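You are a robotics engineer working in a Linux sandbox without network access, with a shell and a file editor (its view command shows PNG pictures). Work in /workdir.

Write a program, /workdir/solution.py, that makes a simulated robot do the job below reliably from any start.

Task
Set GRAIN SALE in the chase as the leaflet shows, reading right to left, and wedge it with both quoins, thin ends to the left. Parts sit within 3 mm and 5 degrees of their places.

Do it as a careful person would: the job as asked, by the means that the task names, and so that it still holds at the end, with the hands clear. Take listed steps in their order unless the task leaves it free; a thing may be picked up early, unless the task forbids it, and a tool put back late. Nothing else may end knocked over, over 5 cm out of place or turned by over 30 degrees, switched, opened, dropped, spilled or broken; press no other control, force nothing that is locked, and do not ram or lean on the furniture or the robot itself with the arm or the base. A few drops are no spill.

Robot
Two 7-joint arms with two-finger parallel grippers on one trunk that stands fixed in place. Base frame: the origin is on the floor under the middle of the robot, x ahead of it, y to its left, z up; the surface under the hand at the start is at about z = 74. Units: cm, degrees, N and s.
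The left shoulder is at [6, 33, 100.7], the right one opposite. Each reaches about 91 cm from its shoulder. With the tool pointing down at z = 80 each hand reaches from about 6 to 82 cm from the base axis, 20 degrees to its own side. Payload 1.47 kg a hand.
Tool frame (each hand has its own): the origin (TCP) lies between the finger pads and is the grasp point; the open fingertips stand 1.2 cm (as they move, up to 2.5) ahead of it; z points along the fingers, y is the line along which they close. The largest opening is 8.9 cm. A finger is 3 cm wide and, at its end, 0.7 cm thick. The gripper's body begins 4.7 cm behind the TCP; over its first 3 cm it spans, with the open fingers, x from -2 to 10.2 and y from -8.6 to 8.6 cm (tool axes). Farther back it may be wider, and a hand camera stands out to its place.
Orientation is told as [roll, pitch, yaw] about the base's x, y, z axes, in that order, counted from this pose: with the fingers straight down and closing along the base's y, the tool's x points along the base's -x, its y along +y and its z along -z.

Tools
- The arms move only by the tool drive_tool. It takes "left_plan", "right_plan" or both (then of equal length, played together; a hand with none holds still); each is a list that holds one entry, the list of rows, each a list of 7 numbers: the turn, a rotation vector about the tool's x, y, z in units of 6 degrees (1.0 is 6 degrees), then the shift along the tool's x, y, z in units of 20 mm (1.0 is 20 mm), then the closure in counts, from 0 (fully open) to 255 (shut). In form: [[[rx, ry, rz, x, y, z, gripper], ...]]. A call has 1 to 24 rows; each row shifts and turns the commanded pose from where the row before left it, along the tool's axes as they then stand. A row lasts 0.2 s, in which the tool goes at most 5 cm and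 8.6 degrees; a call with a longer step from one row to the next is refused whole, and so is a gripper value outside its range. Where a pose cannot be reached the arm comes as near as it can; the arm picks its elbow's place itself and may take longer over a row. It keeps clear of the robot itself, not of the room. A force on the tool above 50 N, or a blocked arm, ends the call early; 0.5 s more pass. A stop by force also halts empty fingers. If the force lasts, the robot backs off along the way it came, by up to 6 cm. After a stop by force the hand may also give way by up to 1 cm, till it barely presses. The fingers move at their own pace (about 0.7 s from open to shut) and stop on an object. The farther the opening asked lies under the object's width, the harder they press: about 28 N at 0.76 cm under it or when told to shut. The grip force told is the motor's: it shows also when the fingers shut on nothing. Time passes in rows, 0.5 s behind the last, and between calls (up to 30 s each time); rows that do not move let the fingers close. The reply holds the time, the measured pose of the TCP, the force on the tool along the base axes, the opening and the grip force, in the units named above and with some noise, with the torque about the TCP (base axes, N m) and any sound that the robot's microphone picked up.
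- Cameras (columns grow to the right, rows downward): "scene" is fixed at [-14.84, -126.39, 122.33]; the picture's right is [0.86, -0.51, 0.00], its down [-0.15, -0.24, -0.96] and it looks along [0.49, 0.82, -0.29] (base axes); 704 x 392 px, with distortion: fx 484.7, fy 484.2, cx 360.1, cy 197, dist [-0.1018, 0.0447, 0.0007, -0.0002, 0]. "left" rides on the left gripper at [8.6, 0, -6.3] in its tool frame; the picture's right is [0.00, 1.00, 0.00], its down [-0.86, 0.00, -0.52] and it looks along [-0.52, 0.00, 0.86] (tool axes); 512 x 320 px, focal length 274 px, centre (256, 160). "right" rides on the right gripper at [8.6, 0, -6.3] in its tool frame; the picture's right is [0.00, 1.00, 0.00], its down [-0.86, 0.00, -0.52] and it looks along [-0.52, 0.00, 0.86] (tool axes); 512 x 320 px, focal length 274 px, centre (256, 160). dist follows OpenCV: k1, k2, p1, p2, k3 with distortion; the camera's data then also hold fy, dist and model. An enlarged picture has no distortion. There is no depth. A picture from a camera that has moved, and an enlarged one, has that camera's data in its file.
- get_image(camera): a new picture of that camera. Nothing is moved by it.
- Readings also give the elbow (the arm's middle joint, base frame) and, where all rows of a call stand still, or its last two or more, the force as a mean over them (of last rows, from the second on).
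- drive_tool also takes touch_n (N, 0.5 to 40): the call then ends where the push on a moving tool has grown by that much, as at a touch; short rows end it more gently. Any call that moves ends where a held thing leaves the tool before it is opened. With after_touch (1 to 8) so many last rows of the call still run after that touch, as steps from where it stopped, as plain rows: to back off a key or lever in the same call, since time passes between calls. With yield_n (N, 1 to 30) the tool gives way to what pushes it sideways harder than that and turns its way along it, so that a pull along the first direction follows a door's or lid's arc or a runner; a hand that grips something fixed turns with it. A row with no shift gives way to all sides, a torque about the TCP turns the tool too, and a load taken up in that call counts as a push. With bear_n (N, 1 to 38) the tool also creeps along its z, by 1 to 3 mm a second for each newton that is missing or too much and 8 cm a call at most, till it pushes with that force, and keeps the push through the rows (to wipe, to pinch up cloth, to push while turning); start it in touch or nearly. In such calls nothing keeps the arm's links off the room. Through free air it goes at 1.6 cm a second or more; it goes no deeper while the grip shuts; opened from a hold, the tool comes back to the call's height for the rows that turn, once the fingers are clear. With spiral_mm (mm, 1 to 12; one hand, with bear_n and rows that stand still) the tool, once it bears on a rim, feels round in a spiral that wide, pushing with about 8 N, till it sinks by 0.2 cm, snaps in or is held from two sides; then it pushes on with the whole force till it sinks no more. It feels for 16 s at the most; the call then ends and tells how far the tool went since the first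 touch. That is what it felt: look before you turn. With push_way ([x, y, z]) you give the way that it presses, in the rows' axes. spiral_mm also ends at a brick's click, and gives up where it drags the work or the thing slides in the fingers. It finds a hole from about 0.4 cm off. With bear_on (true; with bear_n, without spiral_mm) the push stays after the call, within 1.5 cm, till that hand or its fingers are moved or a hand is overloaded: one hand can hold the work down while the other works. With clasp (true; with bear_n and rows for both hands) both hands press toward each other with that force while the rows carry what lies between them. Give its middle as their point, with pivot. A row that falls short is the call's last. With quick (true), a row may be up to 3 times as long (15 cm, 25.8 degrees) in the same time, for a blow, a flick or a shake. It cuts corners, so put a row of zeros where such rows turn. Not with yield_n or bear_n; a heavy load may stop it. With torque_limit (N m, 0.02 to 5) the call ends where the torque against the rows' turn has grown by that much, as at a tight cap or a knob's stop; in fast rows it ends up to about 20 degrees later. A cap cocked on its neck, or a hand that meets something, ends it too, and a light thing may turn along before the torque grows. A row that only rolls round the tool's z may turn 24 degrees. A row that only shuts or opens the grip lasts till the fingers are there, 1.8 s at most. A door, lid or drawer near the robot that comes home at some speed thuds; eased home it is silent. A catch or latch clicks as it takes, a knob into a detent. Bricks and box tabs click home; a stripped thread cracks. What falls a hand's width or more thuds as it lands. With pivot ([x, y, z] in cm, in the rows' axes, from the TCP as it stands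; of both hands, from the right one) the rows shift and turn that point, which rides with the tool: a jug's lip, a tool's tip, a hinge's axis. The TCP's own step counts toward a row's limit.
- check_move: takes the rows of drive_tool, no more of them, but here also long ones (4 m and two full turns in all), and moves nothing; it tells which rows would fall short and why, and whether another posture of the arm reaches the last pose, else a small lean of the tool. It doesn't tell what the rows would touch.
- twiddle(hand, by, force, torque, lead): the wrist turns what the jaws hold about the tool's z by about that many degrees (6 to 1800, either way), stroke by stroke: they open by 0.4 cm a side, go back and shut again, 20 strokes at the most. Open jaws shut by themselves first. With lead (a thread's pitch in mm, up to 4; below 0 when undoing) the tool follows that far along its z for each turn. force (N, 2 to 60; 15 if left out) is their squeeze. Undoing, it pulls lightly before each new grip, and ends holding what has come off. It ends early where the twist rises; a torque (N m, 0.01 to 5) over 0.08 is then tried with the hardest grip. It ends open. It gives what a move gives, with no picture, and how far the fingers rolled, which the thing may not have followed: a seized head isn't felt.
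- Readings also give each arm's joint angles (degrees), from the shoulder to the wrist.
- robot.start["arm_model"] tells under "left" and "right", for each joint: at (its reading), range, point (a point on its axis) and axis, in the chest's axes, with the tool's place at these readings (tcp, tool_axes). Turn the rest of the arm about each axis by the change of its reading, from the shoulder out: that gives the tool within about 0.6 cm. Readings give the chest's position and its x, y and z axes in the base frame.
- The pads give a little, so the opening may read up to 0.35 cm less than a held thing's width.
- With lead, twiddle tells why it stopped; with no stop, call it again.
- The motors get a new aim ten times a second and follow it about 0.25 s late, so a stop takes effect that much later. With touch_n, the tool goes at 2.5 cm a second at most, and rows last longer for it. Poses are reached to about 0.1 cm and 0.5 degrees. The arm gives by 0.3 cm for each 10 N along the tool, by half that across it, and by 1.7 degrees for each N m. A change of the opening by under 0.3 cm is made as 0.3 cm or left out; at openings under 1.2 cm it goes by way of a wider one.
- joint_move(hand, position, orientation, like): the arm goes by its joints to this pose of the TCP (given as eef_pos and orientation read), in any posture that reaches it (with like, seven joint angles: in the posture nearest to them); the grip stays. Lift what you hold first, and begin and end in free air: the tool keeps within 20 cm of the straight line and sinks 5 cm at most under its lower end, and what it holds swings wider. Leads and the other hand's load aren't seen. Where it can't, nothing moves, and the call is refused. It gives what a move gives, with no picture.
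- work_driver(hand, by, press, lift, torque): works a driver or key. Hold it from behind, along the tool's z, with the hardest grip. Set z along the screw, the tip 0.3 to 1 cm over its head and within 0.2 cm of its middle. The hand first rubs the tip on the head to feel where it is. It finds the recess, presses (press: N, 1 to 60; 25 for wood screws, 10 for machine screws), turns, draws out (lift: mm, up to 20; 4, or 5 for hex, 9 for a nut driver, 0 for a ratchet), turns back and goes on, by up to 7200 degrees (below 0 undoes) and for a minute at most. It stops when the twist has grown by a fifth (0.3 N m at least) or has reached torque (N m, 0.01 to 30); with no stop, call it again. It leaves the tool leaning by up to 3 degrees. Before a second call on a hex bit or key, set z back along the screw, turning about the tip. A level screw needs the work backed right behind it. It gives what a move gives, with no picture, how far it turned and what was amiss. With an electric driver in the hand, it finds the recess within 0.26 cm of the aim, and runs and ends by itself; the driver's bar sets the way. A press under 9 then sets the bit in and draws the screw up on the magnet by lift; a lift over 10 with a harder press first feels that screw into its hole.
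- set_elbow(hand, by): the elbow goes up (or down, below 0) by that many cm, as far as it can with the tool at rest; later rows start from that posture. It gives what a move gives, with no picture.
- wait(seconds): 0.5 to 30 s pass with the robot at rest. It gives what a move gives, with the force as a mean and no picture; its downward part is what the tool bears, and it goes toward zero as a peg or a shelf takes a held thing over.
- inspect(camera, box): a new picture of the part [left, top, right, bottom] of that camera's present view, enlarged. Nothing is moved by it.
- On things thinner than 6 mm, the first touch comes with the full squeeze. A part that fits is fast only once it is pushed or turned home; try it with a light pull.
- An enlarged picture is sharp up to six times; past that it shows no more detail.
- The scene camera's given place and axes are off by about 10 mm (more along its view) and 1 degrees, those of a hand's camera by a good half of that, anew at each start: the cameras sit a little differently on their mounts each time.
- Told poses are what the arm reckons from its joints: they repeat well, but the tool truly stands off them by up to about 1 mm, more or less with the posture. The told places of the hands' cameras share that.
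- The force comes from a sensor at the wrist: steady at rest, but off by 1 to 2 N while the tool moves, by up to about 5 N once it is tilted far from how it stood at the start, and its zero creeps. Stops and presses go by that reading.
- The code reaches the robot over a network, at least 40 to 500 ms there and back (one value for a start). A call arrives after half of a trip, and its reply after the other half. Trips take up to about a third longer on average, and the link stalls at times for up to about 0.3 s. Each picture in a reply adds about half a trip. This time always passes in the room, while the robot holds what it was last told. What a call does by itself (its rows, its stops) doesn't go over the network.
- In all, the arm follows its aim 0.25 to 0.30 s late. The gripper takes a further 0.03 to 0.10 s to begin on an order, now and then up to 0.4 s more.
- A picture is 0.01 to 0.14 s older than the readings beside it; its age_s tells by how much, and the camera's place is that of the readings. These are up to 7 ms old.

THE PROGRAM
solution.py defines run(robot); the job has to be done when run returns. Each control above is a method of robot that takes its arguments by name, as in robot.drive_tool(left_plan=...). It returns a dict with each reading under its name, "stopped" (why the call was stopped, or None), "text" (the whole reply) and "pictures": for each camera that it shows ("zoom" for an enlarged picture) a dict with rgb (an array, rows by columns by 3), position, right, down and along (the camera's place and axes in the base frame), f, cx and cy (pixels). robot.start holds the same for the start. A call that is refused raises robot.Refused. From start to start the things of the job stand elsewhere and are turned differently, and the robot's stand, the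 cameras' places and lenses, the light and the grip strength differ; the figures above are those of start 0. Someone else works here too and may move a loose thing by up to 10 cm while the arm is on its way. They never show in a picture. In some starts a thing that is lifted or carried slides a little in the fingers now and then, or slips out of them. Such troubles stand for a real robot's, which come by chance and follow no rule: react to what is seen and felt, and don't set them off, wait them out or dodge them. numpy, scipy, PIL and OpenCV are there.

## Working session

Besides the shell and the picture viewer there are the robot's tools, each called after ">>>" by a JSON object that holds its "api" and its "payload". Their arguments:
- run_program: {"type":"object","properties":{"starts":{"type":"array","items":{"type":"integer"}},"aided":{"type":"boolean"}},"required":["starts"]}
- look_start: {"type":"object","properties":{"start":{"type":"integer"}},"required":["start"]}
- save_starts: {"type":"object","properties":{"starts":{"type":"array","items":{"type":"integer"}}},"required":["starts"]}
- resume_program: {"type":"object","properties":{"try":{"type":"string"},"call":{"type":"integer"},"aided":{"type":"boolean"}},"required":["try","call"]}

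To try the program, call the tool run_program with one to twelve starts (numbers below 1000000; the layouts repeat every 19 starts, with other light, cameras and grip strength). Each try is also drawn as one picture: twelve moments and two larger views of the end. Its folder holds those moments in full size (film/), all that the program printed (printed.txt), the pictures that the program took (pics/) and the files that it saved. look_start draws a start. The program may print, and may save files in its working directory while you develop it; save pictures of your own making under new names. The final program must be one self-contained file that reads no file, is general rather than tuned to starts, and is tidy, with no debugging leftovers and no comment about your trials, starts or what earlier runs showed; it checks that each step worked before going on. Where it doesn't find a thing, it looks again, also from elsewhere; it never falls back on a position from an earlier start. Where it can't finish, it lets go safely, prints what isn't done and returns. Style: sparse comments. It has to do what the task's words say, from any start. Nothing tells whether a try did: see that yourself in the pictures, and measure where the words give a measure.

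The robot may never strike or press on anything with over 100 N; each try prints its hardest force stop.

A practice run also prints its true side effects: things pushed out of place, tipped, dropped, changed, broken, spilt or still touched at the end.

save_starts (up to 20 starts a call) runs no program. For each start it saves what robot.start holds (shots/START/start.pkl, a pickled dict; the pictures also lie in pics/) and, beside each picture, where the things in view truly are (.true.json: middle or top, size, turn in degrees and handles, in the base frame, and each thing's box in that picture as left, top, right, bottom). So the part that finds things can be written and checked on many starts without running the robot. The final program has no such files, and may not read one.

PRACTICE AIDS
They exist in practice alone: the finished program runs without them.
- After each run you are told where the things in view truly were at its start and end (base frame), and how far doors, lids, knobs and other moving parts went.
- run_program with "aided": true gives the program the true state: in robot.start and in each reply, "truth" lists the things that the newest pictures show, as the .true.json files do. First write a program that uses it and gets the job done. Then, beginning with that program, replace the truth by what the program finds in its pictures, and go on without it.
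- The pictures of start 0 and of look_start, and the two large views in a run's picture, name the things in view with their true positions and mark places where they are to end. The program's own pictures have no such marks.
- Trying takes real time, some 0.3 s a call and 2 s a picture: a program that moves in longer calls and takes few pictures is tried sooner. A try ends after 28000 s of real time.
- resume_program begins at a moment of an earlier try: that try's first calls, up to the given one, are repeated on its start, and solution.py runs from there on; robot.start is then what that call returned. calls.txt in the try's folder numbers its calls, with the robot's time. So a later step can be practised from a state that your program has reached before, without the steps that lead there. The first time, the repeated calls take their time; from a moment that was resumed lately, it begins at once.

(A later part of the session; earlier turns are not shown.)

View /tmp/a.png

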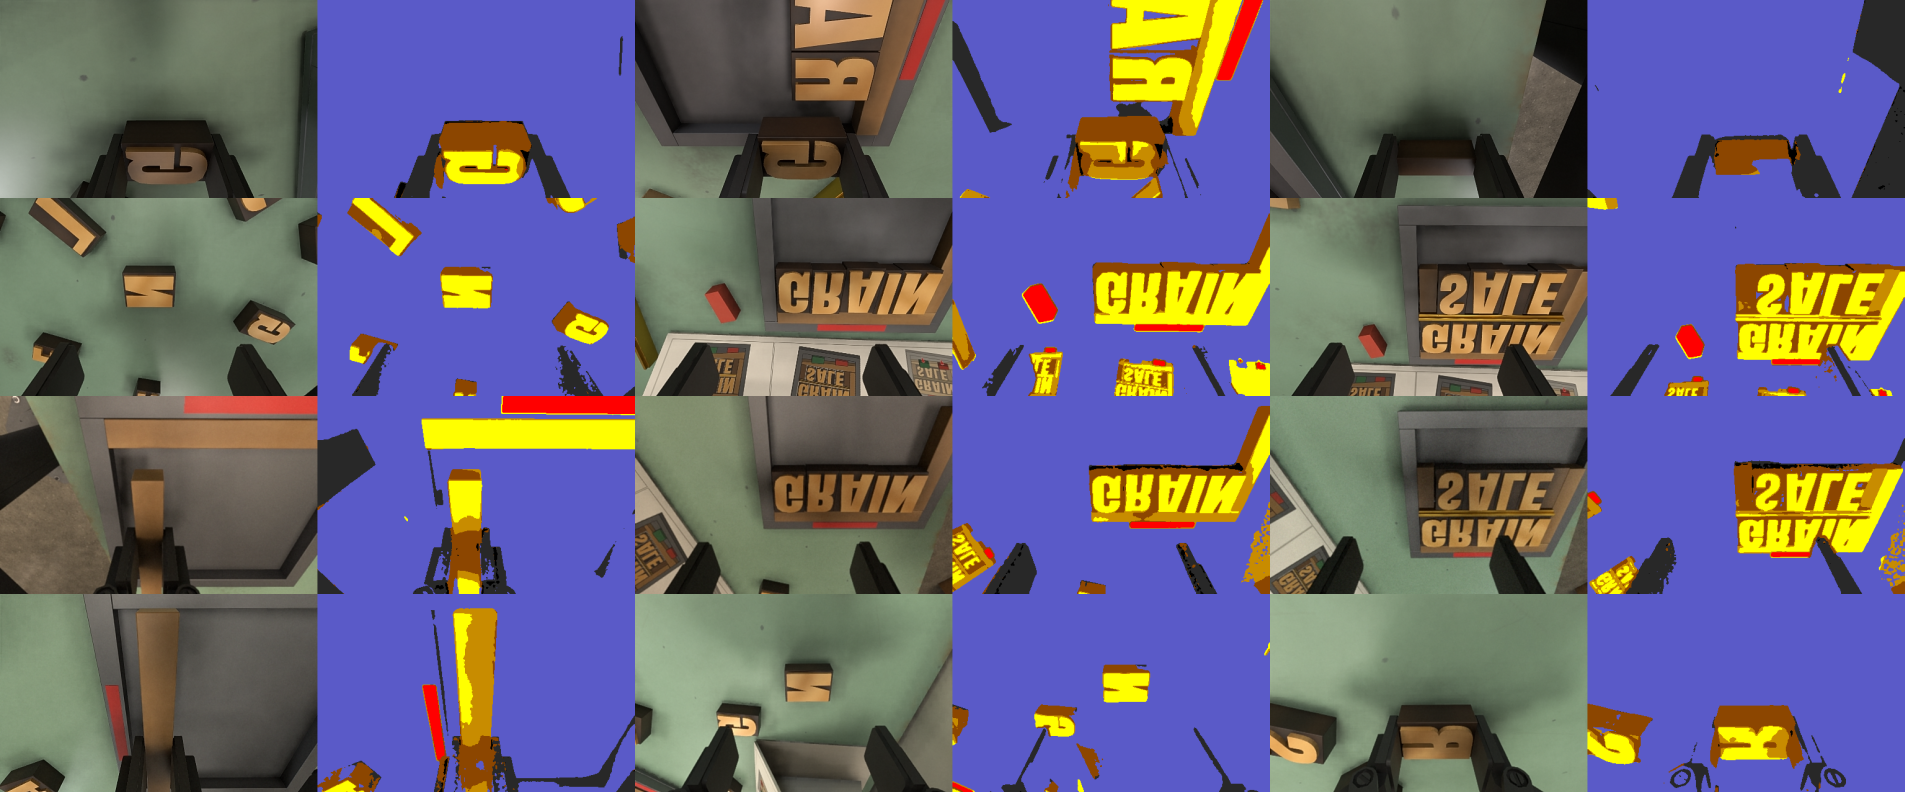

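```bash
cd /workdir; ls; ls dev runs; wc -l dev/*.py; cat dev/build.sh; cat dev/s1_model.py dev/s2_view.py
```

```text
dev
lay.py
mont.py
pics
reach.py
rect.py
runs
shots
solution.py
start0
dev:
arm0.py
build.sh
e1.py
e2.py
e3.py
e4.py
far.py
glyph.py
mounts.pkl
pick.py
s1_model.py
s2_view.py
s3_find.py
s4_arm.py
s5_drive.py
s6_job.py
sheet.py
t1.py
t2.py
t3.py
t4.py
t5.py
t6.py
t7.py
tv.py
xlib.py
z_dev.py

runs:
002_start1
003_start0
004_start0
005_start0
006_start0
006_start5
007_start0
007_start1
007_start15
007_start17
008_start15
009_start14
009_start17
009_start5
010_start0
010_start14
010_start17
010_start2
010_start5
010_start8
   49 dev/arm0.py
   29 dev/e1.py
   49 dev/e2.py
   35 dev/e3.py
   15 dev/e4.py
   16 dev/far.py
   31 dev/glyph.py
    9 dev/pick.py
  199 dev/s1_model.py
  184 dev/s2_view.py
  236 dev/s3_find.py
   74 dev/s4_arm.py
  150 dev/s5_drive.py
  594 dev/s6_job.py
    9 dev/sheet.py
   27 dev/t1.py
   25 dev/t2.py
   25 dev/t3.py
   14 dev/t4.py
   22 dev/t5.py
   17 dev/t6.py
   42 dev/t7.py
   25 dev/tv.py
   39 dev/xlib.py
   67 dev/z_dev.py
 1982 total
cd /workdir; cat dev/s1_model.py dev/s2_view.py dev/s3_find.py dev/s4_arm.py dev/s5_drive.py dev/s6_job.py > solution.py
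if [ "$1" != final ]; then cat dev/z_dev.py >> solution.py; fi
python3 -c "import ast;ast.parse(open('/workdir/solution.py').read())"; wc -l solution.py
"""Set GRAIN SALE in the chase and wedge it. Lengths in cm, angles in degrees."""
import cv2
import numpy as np
from scipy.spatial.transform import Rotation

TABLE = 74.0
FLOOR, WALL = 0.7, 2.0
INNER_X, INNER_Y = 8.75, 8.2
TYPE_HIGH, SHOULDER, SPACE_HIGH, QUOIN_HIGH = 2.33, 2.1, 1.6, 2.05
TAPER = 1.4 / 17.4

# Block width and mirrored face outline (x, y pairs in 0.1 mm) of each letter.
FACES = {
    "G": (3.4, ["-71 221 -126 181 -144 133 -149 74 -33 72 -28 132 -5 147 22 138 30 119 29 -116"
                " 8 -146 -21 -143 -32 -124 -33 -43 -2 -41 -3 36 -148 37 -149 -224 -101 -225"
                " -80 -190 -54 -212 -17 -226 22 -230 91 -215 135 -168 148 -102 150 105 134 172"
                " 83 216 5 230"]),
    "R": (3.2, ["138 -229 138 228 -61 228 -100 215 -125 188 -139 133 -139 80 -126 36 -89 11"
                " -118 -8 -130 -38 -131 -228 -20 -229 -19 -41 -9 -25 24 -22 25 -228",
                "22 145 22 60 -14 62 -27 82 -27 125 -14 143"]),
    "A": (3.6, ["159 -229 102 229 -103 229 -159 -229 -47 -229 -37 -156 34 -156 43 -229",
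                "-27 -81 0 149 26 -81"]),
    "I": (1.6, ["59 -230 59 230 -59 230 -59 -230"]),
    "N": (3.8, ["-168 229 -168 -228 -34 -228 34 -11 35 -228 168 -228 168 228 27 228 -34 21"
                " -34 229"]),
    "L": (2.6, ["-109 -229 107 -229 107 229 1 229 0 -150 -109 -150"]),
    "E": (2.8, ["117 -229 117 229 -112 229 -112 140 -1 140 -1 54 -107 54 -107 -33 0 -33"
                " 0 -138 -119 -138 -119 -229"]),
    "S": (3.0, ["44 227 -35 227 -72 215 -98 194 -122 139 -126 95 -21 95 -19 130 -5 144 24 137"
                " 25 113 11 91 -74 19 -100 -8 -127 -63 -127 -136 -102 -194 -46 -226 30 -228"
                " 74 -216 114 -178 127 -138 127 -56 25 -56 23 -126 11 -144 -17 -141 -23 -91"
                " -13 -67 6 -45 70 7 105 41 125 80 127 143 116 177 80 213"]),
}


def wrap(degrees):
    return (degrees + 180) % 360 - 180


def unit(v):
    return v / np.maximum(np.linalg.norm(v, axis=-1, keepdims=True), 1e-9)


def rigid(shift=(0, 0, 0), turn=(0, 0, 0)):
    pose = np.eye(4)
    pose[:3, :3] = Rotation.from_rotvec(np.radians(turn)).as_matrix()
    pose[:3, 3] = shift
    return pose


def flat(x, y, z, yaw=0.0):
    return rigid((x, y, z), (0, 0, yaw))


def moved(pose, points):
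    return np.asarray(points, float) @ pose[:3, :3].T + pose[:3, 3]


def yaw_of(pose):
    return np.degrees(np.arctan2(pose[1, 0], pose[0, 0]))


def turn_of(pose):
    return Rotation.from_matrix(pose[:3, :3]).as_rotvec(degrees=True)


def shifted(pose, shift):
    return rigid(shift) @ pose


def distance(a, b):
    return np.linalg.norm(a[:3, 3] - b[:3, 3])


def angle(a, b):
    return np.linalg.norm(turn_of(np.linalg.inv(a) @ b))


def between(a, b, part):
    change = np.linalg.inv(a) @ b
    return a @ rigid(change[:3, 3] * part, turn_of(change) * part)


def box(x0, x1, y0, y1):
    return np.array([[x0, y0], [x1, y0], [x1, y1], [x0, y1]], float)


def at_height(outline, z):
    return np.c_[outline, np.full(len(outline), z)]


def outward(outline):
    along = unit(np.roll(outline, -1, 0) - outline)
    return np.c_[along[:, 1], -along[:, 0], np.zeros(len(along))]


def solid(outline, low, high):
    """Bounding planes of an upright four-sided prism; inside, planes @ (p, 1) < 0."""
    normals = np.vstack([outward(outline), [[0, 0, 1], [0, 0, -1]]])
    return np.c_[normals, np.r_[-(normals[:4, :2] * outline).sum(1), -high, low]]


class Shape:
    """Sample points on a thing's edges, and the solids that hide things behind it."""

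    def __init__(self, outline, height, spacing):
        self.outline, self.height, self.spacing = outline, height, spacing
        self.size = np.ptp(outline, axis=0)
        self.corners = np.vstack([at_height(outline, 0), at_height(outline, height)])
        self.samples = np.zeros((0, 14))
        self.solids = []
        self.face = []

    def edge(self, a, b, face1, face2, sign):
        length = np.linalg.norm(b - a)
        count = max(1, round(length / self.spacing))
        points = a + (b - a) * ((np.arange(count) + 0.5) / count)[:, None]
        rest = np.r_[(b - a) / length, face1, face2, sign, len(self.samples)]
        self.samples = np.vstack([self.samples, np.c_[points, np.tile(rest, (count, 1))]])

    def ring(self, outline, z, up=1, sign=0):
        """sign: 1 where the inside is the brighter side, -1 where it is the darker."""
        points = at_height(outline, z)
        for a, b, normal in zip(points, np.roll(points, -1, 0), outward(outline)):
            self.edge(a, b, normal, (0, 0, up), sign)

    def prism(self, outline, low, high, sign=0):
        self.ring(outline, high, 1, sign)
        self.ring(outline, low, -1, sign)
        normals = outward(outline)
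        for i, corner in enumerate(outline):
            self.edge(np.r_[corner, low], np.r_[corner, high], normals[i - 1], normals[i], sign)
        self.solids.append(solid(outline, low, high))


def block(outline, height):
    shape = Shape(np.array(outline, float), height, 0.3 if np.ptp(outline) > 6 else 0.2)
    shape.prism(shape.outline, 0, height)
    return shape


def letter(width, face):
    shape = Shape(box(-width / 2, width / 2, -2.5, 2.5), TYPE_HIGH, 0.2)
    shape.prism(shape.outline, 0, SHOULDER, -1)
    for i, text in enumerate(face):
        outline = np.array(text.split(), float).reshape(-1, 2) / 100
        if (cv2.contourArea(np.float32(outline), True) > 0) != (i == 0):
            outline = outline[::-1]
        shape.ring(outline, TYPE_HIGH, 1, 1)
        shape.face.append(outline)
    return shape


def quoin(width):
    half = width / 2
    return block([[-2, -half], [2, -half], [2, half], [-2, half - 4 * TAPER]], QUOIN_HIGH)


def rule():
    shape = Shape(box(-7.85, 7.85, -0.4, 0.4), TYPE_HIGH, 0.3)
    shape.prism(shape.outline, 0, 1.83)
    shape.prism(box(-7.85, 7.85, -0.19, 0.19), 1.83, TYPE_HIGH)
    return shape


def chase():
    x, y = INNER_X + 1.5, INNER_Y + 1.5
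    shape = Shape(box(-x, x, -y, y), WALL, 0.4)
    shape.prism(shape.outline, 0, WALL)
    inner = box(-INNER_X, INNER_X, -INNER_Y, INNER_Y)[::-1]
    shape.ring(inner, WALL)
    shape.ring(inner, FLOOR)
    shape.ring(box(-4, 4, INNER_Y + 0.3, INNER_Y + 1.2), WALL + 0.02)
    walls = (box(-x, -INNER_X, -y, y), box(INNER_X, x, -y, y),
             box(-x, x, -y, -INNER_Y), box(-x, x, INNER_Y, y))
    shape.solids = [solid(wall, 0, WALL) for wall in walls] + [solid(shape.outline, 0, FLOOR)]
    return shape


# Each shape is given as it lies in the chase: x to the right, y toward the red mark.
SHAPES = {
    "chase": chase(),
    "long stick": block(box(-8.7, 8.7, -0.85, 0.85), SPACE_HIGH),
    "short stick": block(box(-0.85, 0.85, -5.35, 5.35), SPACE_HIGH),
    "rule": rule(),
    "quad": block(box(-0.9, 0.9, -2.5, 2.5), SPACE_HIGH),
    "foot stick": block([[-8.7, -1.2], [8.7, 0.2], [8.7, 1.2], [-8.7, 1.2]], SPACE_HIGH),
    "red quoin": quoin(1.89),
    "green quoin": quoin(2.51),
    **{name: letter(*face) for name, face in FACES.items()},
}
SYMMETRIC = ("long stick", "short stick", "rule", "quad", "I")


def tip_length(opening):
    """How far the fingertips stand ahead of the TCP."""
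    return np.sqrt(5.47 ** 2 - ((opening - 1.8) / 2) ** 2) - 2.93


class View:
    """A hand camera's picture; `mount` is the camera's pose in the tool frame."""

    def __init__(self, picture, mount, tool, opening):
        rgb = np.asarray(picture["rgb"])
        self.f, self.centre = picture["f"], np.array([picture["cx"], picture["cy"]], float)
        self.rgb = cv2.GaussianBlur(rgb.astype(np.float32), (0, 0), 0.7)
        self.slopes = [cv2.Sobel(self.rgb, -1, dx, 1 - dx, scale=1 / 8) for dx in (1, 0)]
        self.tool, self.pose = tool, tool @ mount
        tip, inner = tip_length(opening) + 0.1, opening / 2 - 0.05
        fingers = [solid(box(-1.65, 1.65, *sorted((side * inner, side * (inner + thick)))), -7, end)
                   for side in (1, -1) for thick, end in ((0.9, tip), (1.6, tip - 0.6), (3, -1))]
        self.fingers = np.array(fingers) @ np.linalg.inv(tool)

    def project(self, points):
        p = (points - self.pose[:3, 3]) @ self.pose[:3, :3]
        return p[:, :2] / np.maximum(p[:, 2:], 1e-3) * self.f + self.centre - 0.5

    def on_plane(self, pixels, z):
        rays = np.c_[(pixels + 0.5 - self.centre) / self.f, np.ones(len(pixels))]
        rays = rays @ self.pose[:3, :3].T
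        return self.pose[:3, 3] + rays * (z - self.pose[2, 3]) / np.minimum(rays[:, 2:], -1e-3)

    def sees(self, points, things=()):
        """Which points are in the picture and hidden neither by a finger nor by a thing."""
        solids = np.concatenate([self.fingers] + [np.array(shape.solids) @ np.linalg.inv(pose)
                                                  for shape, pose in things])
        here = solids[..., :3] @ points.T + solids[..., 3:] + 0.02
        there = (solids @ self.pose[:, 3])[..., None] + 0.02
        with np.errstate(divide="ignore", invalid="ignore"):
            cross = here / (here - there)
        enter = np.where(here > 0, np.where(there > 0, 2, cross), 0).max(1)
        leave = np.where(there > 0, np.where(here > 0, -1, cross), 1).min(1)
        pixels = self.project(points)
        inside = ((pixels > 3) & (pixels < np.array(self.rgb.shape[1::-1]) - 4)).all(1)
        return inside & ~(enter < leave).any(0)


def sample(image, pixels):
    return cv2.remap(image, np.float32(pixels), None, cv2.INTER_CUBIC,
                     borderMode=cv2.BORDER_REPLICATE)


class Edges:
    """The edge points of a shape that a view can show, to be matched with the picture."""

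    def __init__(self, view, shape, pose, others=()):
        rows = shape.samples
        ray = moved(np.linalg.inv(pose), view.pose[:3, 3]) - rows[:, :3]
        outline = (ray * rows[:, 6:9]).sum(1) * (ray * rows[:, 9:12]).sum(1) < 0
        rows = rows[outline | (rows[:, 12] >= 0)]
        self.possible = len(rows)
        rows = rows[view.sees(moved(pose, rows[:, :3]), [(shape, pose), *others])]
        self.view, self.points, self.sign = view, rows[:, :3], rows[:, 12]
        here = self.pixels(pose)
        along = unit(view.project(moved(pose, self.points + 0.05 * rows[:, 3:6])) - here)
        out = np.where(self.sign[:, None] > 0, rows[:, 6:9], rows[:, 6:9] + rows[:, 9:12])
        out = view.project(moved(pose, self.points + 0.05 * out)) - here
        self.normal = along[:, ::-1] * (1, -1)
        self.normal *= np.where((self.normal * out).sum(1, keepdims=True) < 0, -1, 1)
        near = np.abs(np.subtract.outer(*[np.arange(len(rows))] * 2)) <= 1
        self.blend = np.float32(near & np.equal.outer(rows[:, 13], rows[:, 13]))
        self.blend /= np.maximum(self.blend.sum(1, keepdims=True), 1)

    def pixels(self, pose):
        return self.view.project(moved(pose, self.points))

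    def profile(self, pose, steps):
        """Edge strength along each point's normal."""
        if not len(self.points):
            return np.zeros((0, len(steps)))
        line = self.pixels(pose)[:, None] + steps[:, None] * self.normal[:, None]
        slope = sum(sample(image, line) * self.normal[:, None, i:i + 1]
                    for i, image in enumerate(self.view.slopes))
        slope = np.tensordot(self.blend, slope, 1)
        signed = self.sign[:, None] * (slope @ (-1.0, -0.55, -0.15))
        return np.where(self.sign[:, None] == 0, np.linalg.norm(slope, axis=2), signed.clip(0))

    def match(self, pose, reach):
        """Finds the picture's edge near each point, within about `reach` pixels."""
        steps = np.arange(-1.5 * reach - 1, 1.5 * reach + 1.1, 0.5)
        power = self.profile(pose, steps)
        left, mid, right = power[:, :-2], power[:, 1:-1], power[:, 2:]
        merit = np.sqrt(mid) * np.exp(-0.5 * (steps[1:-1] / reach) ** 2)
        merit *= (mid > left) & (mid >= right)
        best = np.arange(len(power)), merit.argmax(1)
        bend = np.minimum(left[best] - 2 * mid[best] + right[best], -1e-6)
        offset = steps[1:-1][best[1]] + np.clip(0.25 * (left[best] - right[best]) / bend, -0.5, 0.5)
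        self.target = self.pixels(pose) + offset[:, None] * self.normal
        self.weight = np.clip((mid[best] - 2) / 6, 0, 1) * (merit[best] > 0)

    def misses(self, pose):
        return ((self.pixels(pose) - self.target) * self.normal).sum(1)


def refine(groups, place, count, reaches):
    """Robust fit of `count` numbers; place(numbers) gives the pose for each group of edges."""
    numbers = np.zeros(count)

    def misses(values):
        return np.concatenate([g.misses(pose) for g, pose in zip(groups, place(values))])

    for reach, rematch in reaches:
        for group, pose in zip(groups, place(numbers) if rematch else ()):
            group.match(pose, reach)
        strength = np.concatenate([group.weight for group in groups])
        miss = misses(numbers)
        slopes = np.array([misses(numbers + step) - miss for step in np.eye(count) * 0.01]).T * 100
        change = np.zeros(count)
        for scale in (reach, reach / 2, reach / 3):
            weight = strength / (1 + ((miss + slopes @ change) / scale) ** 2) ** 2
            change = -np.linalg.solve(slopes.T * weight @ slopes + np.eye(count),
                                      slopes.T * weight @ miss + numbers)
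        numbers = numbers + change
    return numbers, strength * np.exp(-0.5 * (misses(numbers) / 0.9) ** 2)


def ways(x=0, y=0, z=0, about_x=0, about_y=0, about_z=0):
    """The ways that a thing may be off, along its own axes, each as far as it may be."""
    rows = np.diag([x, y, z, about_x, about_y, about_z]).astype(float)
    return rows[rows.any(1)]


def nudged(pose, change):
    return pose @ rigid(change[:3], change[3:])


def search(view, shape, pose, spans, others=()):
    """The pose on a grid around `pose` whose edges lie best on the picture's."""
    edges = Edges(view, shape, pose, others)
    if len(edges.points) < 10:
        return pose
    here = edges.pixels(pose)
    slopes = np.array([((edges.pixels(nudged(pose, span / 50)) - here) * edges.normal).sum(1) * 50
                       for span in spans])
    counts = np.clip(np.ceil(np.abs(slopes).max(1) / 3), 1, 10).astype(int)
    grid = np.meshgrid(*[np.linspace(-1, 1, 2 * count + 1) for count in counts])
    grid = np.reshape(grid, (len(spans), -1)).T
    far = int(np.abs(slopes).sum(0).max()) + 2
    power = edges.profile(pose, np.arange(-far, far + 1.0))
    power = cv2.dilate(power / (power + 8), np.ones((1, 3)))
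    some = np.arange(0, len(power), 1 + len(power) // 200)
    score = power[some, np.rint(grid @ slopes[:, some] + far).astype(int)].mean(1)
    return nudged(pose, grid[np.argmax(score - 0.01 * (grid ** 2).sum(1))] @ spans)


def fit(views, shape, pose, spans, others=()):
    """Moves a shape onto the pictures' edges.

    Returns its pose, the share of the edge points in view that were found, and their number.
    """
    pose = search(views[0], shape, pose, spans, others)
    for reaches in ((3.5, 3, 2.5), (2, 1.5, 1.5)):
        groups = [Edges(view, shape, pose, others) for view in views]
        start = pose

        def place(numbers):
            return [nudged(start, numbers @ spans)] * len(groups)

        numbers, found = refine(groups, place, len(spans), [(r, True) for r in reaches])
        pose = place(numbers)[0]
    return pose, found.sum() / max(len(found), 1), len(found)


def calibrate(views, pose):
    """Fits the camera's mount and the chase's pose to views of the chase from all round."""
    shape, groups = SHAPES["chase"], []
    mount = np.linalg.inv(views[0].tool) @ views[0].pose
    for view in views:
        seeming = fit([view], shape, pose, ways(2.2, 2.2, 1.2, about_z=3))[0]
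        seeming = fit([view], shape, seeming, ways(0.2, 0.2, 0.2, 1, 1, 0.5))[0]
        groups.append(Edges(view, shape, seeming))
        groups[-1].match(seeming, 1.5)

    def place(numbers):
        for view in views:
            view.pose = view.tool @ nudged(mount, numbers[:6])
        return [pose @ flat(numbers[6], numbers[7], 0, numbers[8])] * len(views)

    stages = [(r, False) for r in (200, 30, 10, 5)] + [(r, True) for r in (2.5, 2, 1.5, 1.5)]
    numbers, found = refine(groups, place, 9, stages)
    return nudged(mount, numbers[:6]), place(numbers)[0], found.mean()
```

```bash
cd /workdir; cat dev/s3_find.py dev/s4_arm.py
```

```text
class Colours:
    """A view's colours, counted from the green of the table so that a colour cast drops out."""

    def __init__(self, view):
        log = np.log(view.rgb + 4)
        red, blue = log[..., 0] - log[..., 1], log[..., 2] - log[..., 1]
        lit = view.rgb.max(2) > 45
        table = lit & (red + blue < -0.15) & (red < 0.02)
        if table.sum() > 500:
            counts, reds, blues = np.histogram2d(red[table], blue[table], 40, [[-0.6, 0.2]] * 2)
            i, j = np.unravel_index(cv2.blur(counts, (3, 3)).argmax(), counts.shape)
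            table &= np.hypot(red - reds[i], blue - blues[j]) < 0.07
        if table.sum() > 500:
            red, blue = red - np.median(red[table]), blue - np.median(blue[table])
            light = log[..., 1] - np.median(log[..., 1][table])
        else:
            red, blue, light = red + 0.15, blue + 0.19, log[..., 1] - np.log(150)
        self.table = lit & (np.hypot(red, blue) < 0.09)
        self.grey = (np.hypot(red - 0.17, blue - 0.15) < 0.09) & (light > -1.0)
        self.white = (np.hypot(red - 0.2, blue - 0.11) < 0.11) & (light > 0.0)
        self.red = lit & (red > 0.75)
        self.green = (red < -0.11) & (light > -1.6)
        self.warm = lit & (red - blue > 0.22) & (red > 0.14) & ~self.red
        self.face = self.warm & (light > -0.55)


def blobs(view, mask):
    """Outlines of the patches in a mask that neither the picture's edge nor a finger cuts."""
    mask = cv2.morphologyEx(np.uint8(mask), cv2.MORPH_OPEN, np.ones((2, 2)), anchor=(1, 1))
    contours = cv2.findContours(mask, cv2.RETR_EXTERNAL, cv2.CHAIN_APPROX_NONE)[0]
    outlines = [contour[:, 0] - 0.5 for contour in contours if len(contour) > 12]
    return [outline for outline in outlines if view.sees(view.on_plane(outline, TABLE)).all()]


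def extent(view, blob, z):
    """Middle and direction (as a pose), length and width of a blob that lies at height z."""
    points = view.on_plane(blob, z)[:, :2]
    middle, (length, width), yaw = cv2.minAreaRect(np.float32(points))
    if width > length:
        length, width, yaw = width, length, yaw + 90
    return flat(*middle, z, yaw), length, width


def cover(view, points):
    """The mask of the convex hull of some points."""
    mask = np.zeros(view.rgb.shape[:2], np.uint8)
    pixels = np.int32(np.rint(view.project(points)).clip(-20000, 20000))
    return cv2.fillConvexPoly(mask, cv2.convexHull(pixels), 1) > 0


def share(view, mask, points):
    """The share of the visible points that lie in a mask."""
    columns, rows = np.int32(np.rint(view.project(points[view.sees(points)]))).T
    return mask[rows, columns].mean() if len(rows) else 0.0


def grid(xs, ys, z):
    return at_height(np.reshape(np.meshgrid(xs, ys), (2, -1)).T, z)


def face_match(view, name, pose):
    """Correlation between a letter's face and the picture, at the best small shift."""
    half = np.array([round(FACES[name][0] * 5), 25])
    model = np.zeros(2 * half[::-1] * 4 + 4, np.uint8)
    cv2.fillPoly(model, [np.int32(np.rint((part * 10 + half) * 4 + 1.5))
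                         for part in SHAPES[name].face], 255)
    model = cv2.resize(np.float32(model), None, fx=0.25, fy=0.25, interpolation=cv2.INTER_AREA)
    xs, ys = [np.arange(-n - 3, n + 4) / 10 for n in half]
    pixels = view.project(moved(pose, grid(xs, ys, TYPE_HIGH))).reshape(len(ys), len(xs), 2)
    seen = sample(view.rgb, pixels) @ np.float32((2, 0, -1))
    model = cv2.GaussianBlur(model, (0, 0), 0.8)
    return float(cv2.matchTemplate(seen, model, cv2.TM_CCOEFF_NORMED).max())


def colour_match(view, colours, name, pose):
    """How well a part's top has its colour, and a margin round the part has not."""
    shape = SHAPES[name]
    mask = {"red quoin": colours.red, "green quoin": colours.green}.get(name, colours.warm)
    inside = cover(view, moved(pose, shape.corners))
    top = cover(view, moved(pose, shape.corners[4:]))
    margin = cover(view, moved(pose, shape.corners + 0.6 * np.sign(shape.corners) * (1, 1, 0)))
    margin &= cv2.dilate(np.uint8(inside), np.ones((5, 5))) == 0
    rows, columns = np.nonzero(top)
    seen = view.sees(view.on_plane(np.c_[columns, rows], pose[2, 3] + shape.height))
    return mask[top][seen].mean() - mask[margin].sum() / max(margin.sum(), 1) if seen.any() else 0.0


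def judge(view, colours, name, pose, others=()):
    """Fits a part near a pose; its score is near 1 where it is there."""
    shape = SHAPES[name]
    spans = ways(0.7, 0.7, about_z=4 if shape.size.max() > 6 else 10)
    pose, found, count = fit([view], shape, pose, spans, others)
    looks = face_match(view, name, pose) if name in FACES else colour_match(view, colours, name, pose)
    return Part(name, pose, (found + looks) / 2 * min(1.0, count / 30))


class Part:
    def __init__(self, name, pose, score=1.0):
        self.name, self.pose, self.score, self.shape = name, pose, score, SHAPES[name]

    def footprint(self, margin=0.0):
        corners = self.shape.corners
        return moved(self.pose, corners + margin * np.sign(corners - corners.mean(0)) * (1, 1, 0))

    def holds(self, points, margin):
        """Whether any of some points lies in the part or within a margin of it."""
        planes = np.array(self.shape.solids) @ np.linalg.inv(self.pose)
        return bool(((planes[..., :3] @ points.T + planes[..., 3:]).max(1) < margin).any())


def overlap(a, b):
    """The area that two convex sets of points share, seen from above."""
    hulls = [cv2.convexHull(np.float32(points[:, :2] - a[0, :2])) for points in (a, b)]
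    return cv2.intersectConvexConvex(*hulls)[0]


def distinct(parts):
    """Of findings that take the same room keeps the best, letters first."""
    kept = []
    for part in sorted(parts, key=lambda part: -part.score - 0.15 * (part.name in FACES)):
        if all(overlap(part.footprint(), other.footprint()) < 1.5 for other in kept):
            kept.append(part)
    return kept


def find_parts(view, level, skip, others=()):
    """The parts that stand upright on a level, leaving out the pixels in `skip`."""
    colours = Colours(view)
    seeds = []
    for blob in blobs(view, colours.face & ~skip):
        middle, length, width = extent(view, blob, level + TYPE_HIGH)
        if 3.8 < length < 6.2 and 0.6 < width < 4.8:
            poses = [middle @ flat(0, 0, -TYPE_HIGH, yaw + more)
                     for yaw in (90, -90) for more in (-7, 0, 7)]
            tries = [(face_match(view, name, pose), name, pose) for name in FACES for pose in poses
                     if abs(FACES[name][0] - 0.3 - width) < 1.1]
            tries = sorted(tries, key=lambda entry: -entry[0])[:3]
            seeds.append([entry[1:] for entry in tries if entry[0] > max(0.55, tries[0][0] - 0.08)])
    kinds = ((colours.red, ["red quoin"]), (colours.green, ["green quoin"]),
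             (colours.warm, ["long stick", "short stick", "foot stick", "rule", "quad"]))
    for mask, names in kinds:
        for blob in blobs(view, mask & ~skip):
            middle, length, width = extent(view, blob, level + 1.2)
            seeds.append([])
            for name in names:
                x, y = SHAPES[name].size
                if -0.9 < length - max(x, y) < 2.6 and -1.0 < width - min(x, y) < 2.6:
                    yaws = [0] if name in SYMMETRIC else [0, 180]
                    yaws += [90 + yaw for yaw in yaws] if length - width < 1 else []
                    seeds[-1] += [(name, middle @ flat(0, 0, -1.2, yaw + 90 * (y > x))) for yaw in yaws]
    parts = [judge(view, colours, name, pose, others) for tries in seeds for name, pose in tries]
    return distinct([part for part in parts if part.score > 0.72])


def find_chase(views):
    """The chase, by its red mark, or None."""
    best = (0.45, None)
    for view in views:
        colours = Colours(view)
        for blob in blobs(view, colours.red):
            middle, length, width = extent(view, blob, TABLE + WALL)
            for yaw in (0, 180) if 7 < length < 9.2 and width < 1.8 else ():
                pose = middle @ flat(0, 0, -WALL, yaw) @ flat(0, -INNER_Y - 0.75, 0)
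                floor = moved(pose, grid(range(-6, 7, 2), range(-6, 7, 2), FLOOR))
                if share(view, colours.table, floor) < 0.15:
                    pose, found, count = fit([view], SHAPES["chase"], pose, ways(1, 1, 1.2, about_z=4))
                    pose[2, 3] = TABLE
                    best = max(best, (found * min(1, count / 450), pose), key=lambda e: e[0])
    return best[1]


class Bench:
    """A map of the table top, and the leaflet that leans back on it."""

    XS, YS = np.arange(15, 110, 0.5), np.arange(-85, 85, 0.5)
    LEAN, HEIGHT = np.tan(np.radians(28)), 28

    def __init__(self, views):
        points = grid(self.XS, self.YS, TABLE)
        table, white = np.zeros((2, len(points)), bool)
        for view in views:
            colours, seen = Colours(view), view.sees(points)
            columns, rows = np.int32(np.rint(view.project(points[seen]))).T
            table[seen] |= colours.table[rows, columns]
            white[seen] |= colours.white[rows, columns]
        table = self.largest(table)
        self.outline = cv2.convexHull(np.float32(points[table, :2]))
        on_table = np.array([self.inset(p) > 1 for p in points[white]], bool)
        white[white] = on_table
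        sheet = points[self.largest(white & ~table), :2]
        self.leaflet = None
        if len(sheet) > 100:
            ys = np.unique(sheet[:, 1])
            xs = np.array([sheet[sheet[:, 1] == y, 0].min() for y in ys])
            lines = [(xs - slope * ys, slope) for slope in np.linspace(-0.6, 0.6, 121)]
            offsets, slope = max(lines, key=lambda e: (e[0] < np.percentile(e[0], 5) + 0.6).sum())
            foot = ys[offsets < np.percentile(offsets, 5) + 1.5]
            y = (foot.min() + foot.max()) / 2
            x = np.percentile(offsets, 20) - 0.25 + slope * y
            self.leaflet = flat(x, y, TABLE, -np.degrees(np.arctan(slope)))
            self.half = np.ptp(foot) / 2 * np.hypot(1, slope) + 0.5

    def largest(self, cells):
        image = np.uint8(cells).reshape(len(self.YS), -1)
        image = cv2.morphologyEx(image, cv2.MORPH_OPEN, np.ones((3, 3)))
        labels = cv2.connectedComponents(cv2.dilate(image, np.ones((3, 3))))[1] * image
        return (labels.ravel() == np.bincount(labels.ravel(), minlength=2)[1:].argmax() + 1)

    def inset(self, point):
        """How far a point lies inside the table's edge."""
        return cv2.pointPolygonTest(self.outline, (float(point[0]), float(point[1])), True)

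    def clearance(self, points):
        """The least distance, roughly, from some points to the leaflet."""
        if self.leaflet is None:
            return 50.0
        x, y, z = moved(np.linalg.inv(self.leaflet), points).T
        ahead = (z * self.LEAN - x) / np.hypot(1, self.LEAN)
        return float(np.max([ahead, np.abs(y) - self.half, z - self.HEIGHT], axis=0).min())

    def off_table(self, view):
        """The pixels that show the leaflet or the room."""
        rows, columns = np.indices(view.rgb.shape[:2])[:, ::4, ::4]
        pixels = np.c_[columns.ravel(), rows.ravel()] + 1.5
        points = view.on_plane(pixels, TABLE + 1)
        mask = np.array([self.inset(point) < -0.5 for point in points])
        if self.leaflet is not None:
            eye, ends = (moved(np.linalg.inv(self.leaflet), p)
                         for p in (view.pose[:3, 3], view.on_plane(pixels, TABLE)))
            near, far = eye[2] * self.LEAN - eye[0], -ends[:, 0]
            hits = eye + (ends - eye) * (near / np.maximum(near - far, 1e-6))[:, None]
            mask |= (near > 0) & (far < 0) & (np.abs(hits[:, 1]) < self.half) & (hits[:, 2] < self.HEIGHT)
        mask = np.uint8(mask.reshape(rows.shape))
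        return cv2.resize(mask, view.rgb.shape[1::-1], interpolation=cv2.INTER_NEAREST) > 0


DOWN = np.diag([-1.0, 1, -1, 1])
OPEN = 8.9
# Outer points of the fingers, the knuckles and the camera, in the tool frame.
HAND = np.array([(x, side * y, z) for side in (1, -1) for x, y, z in (
    (1.5, 5.2, 2.4), (-1.5, 5.2, 2.4), (2, 8.6, -4.7), (-2, 8.6, -4.7),
    (10.4, 2.5, -4.7), (11.5, 2.5, -8), (-5, 4, -12))])


def tool_pose(position, yaw, tilt=0.0, roll=0.0):
    """Fingers down; a tilt raises the camera's side of the hand."""
    return flat(*position, yaw) @ rigid(turn=(roll, tilt, 0)) @ DOWN


def attitude(tool):
    """The yaw, tilt and roll that tool_pose takes."""
    turn = Rotation.from_matrix((tool @ DOWN)[:3, :3])
    yaw = 2 * np.degrees(np.arctan2(*turn.as_quat()[2:]))
    roll, tilt, _ = turn_of(flat(0, 0, 0, -yaw) @ tool @ DOWN)
    return np.array([yaw, tilt, roll])


class Links:
    """An arm's kinematics, for postures with the elbow straight up."""

    def __init__(self, start, name):
        model = start["arm_model"][name]
        chest = np.eye(4)
        chest[:3] = np.c_[np.transpose(start["chest axes"]), start["chest position"]]
        self.side = 1 if name == "left" else -1
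        self.at, self.limits = np.array(model["at"]), np.array(model["range"])
        self.points, self.axes = moved(chest, model["point"]), unit(model["axis"] @ chest[:3, :3].T)
        self.tool = np.eye(4)
        self.tool[:3] = np.c_[np.transpose(model["tool_axes"]), model["tcp"]]
        self.tool = chest @ self.tool
        self.shoulder = self.points[0]

    def forward(self, joints):
        """The tool's pose, and its shift and turn for a radian of each joint."""
        turns = Rotation.from_rotvec(self.axes * np.radians(joints - self.at)[:, None]).as_matrix()
        turn, shift, points, axes = np.eye(3), np.zeros(3), [], []
        for point, axis, step in zip(self.points, self.axes, turns):
            points.append(turn @ point + shift)
            axes.append(turn @ axis)
            turn = turn @ step
            shift = points[-1] - turn @ point
        tool = np.eye(4)
        tool[:3] = turn @ self.tool[:3]
        tool[:3, 3] += shift
        return tool, np.c_[np.cross(axes, tool[:3, 3] - points), axes].T

    def bearing(self, position):
        return np.degrees(np.arctan2(*(position - self.shoulder)[1::-1]))

    def twist(self, tool):
        """The tool's yaw from the arm's bearing, as the last joint counts it."""
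        return wrap(self.side * (attitude(tool)[0] - self.bearing(tool[:3, 3])) - 180)

    def posture(self, tool):
        """Joint angles for a pose, or None where it is out of reach."""
        joints = np.array([-self.side * self.bearing(tool[:3, 3]), 20, 0, 100, 0, 60, self.twist(tool)])
        free = np.arange(7) != 2
        for _ in range(25):
            now, slopes = self.forward(joints)
            turn = np.radians(turn_of(tool @ np.linalg.inv(now)))
            miss = np.r_[tool[:3, 3] - now[:3, 3], turn * 20]
            if np.abs(miss).max() < 0.02:
                inside = (joints > self.limits[:, 0] + 2) & (joints < self.limits[:, 1] - 2)
                return joints if inside.all() else None
            slopes = slopes[:, free] * np.array([[1, 1, 1, 20, 20, 20]]).T
            step = np.degrees(np.linalg.solve(slopes.T @ slopes + 0.05 * np.eye(6), slopes.T @ miss))
            joints[free] += step * min(1, 30 / np.abs(step).max())
        return None
```

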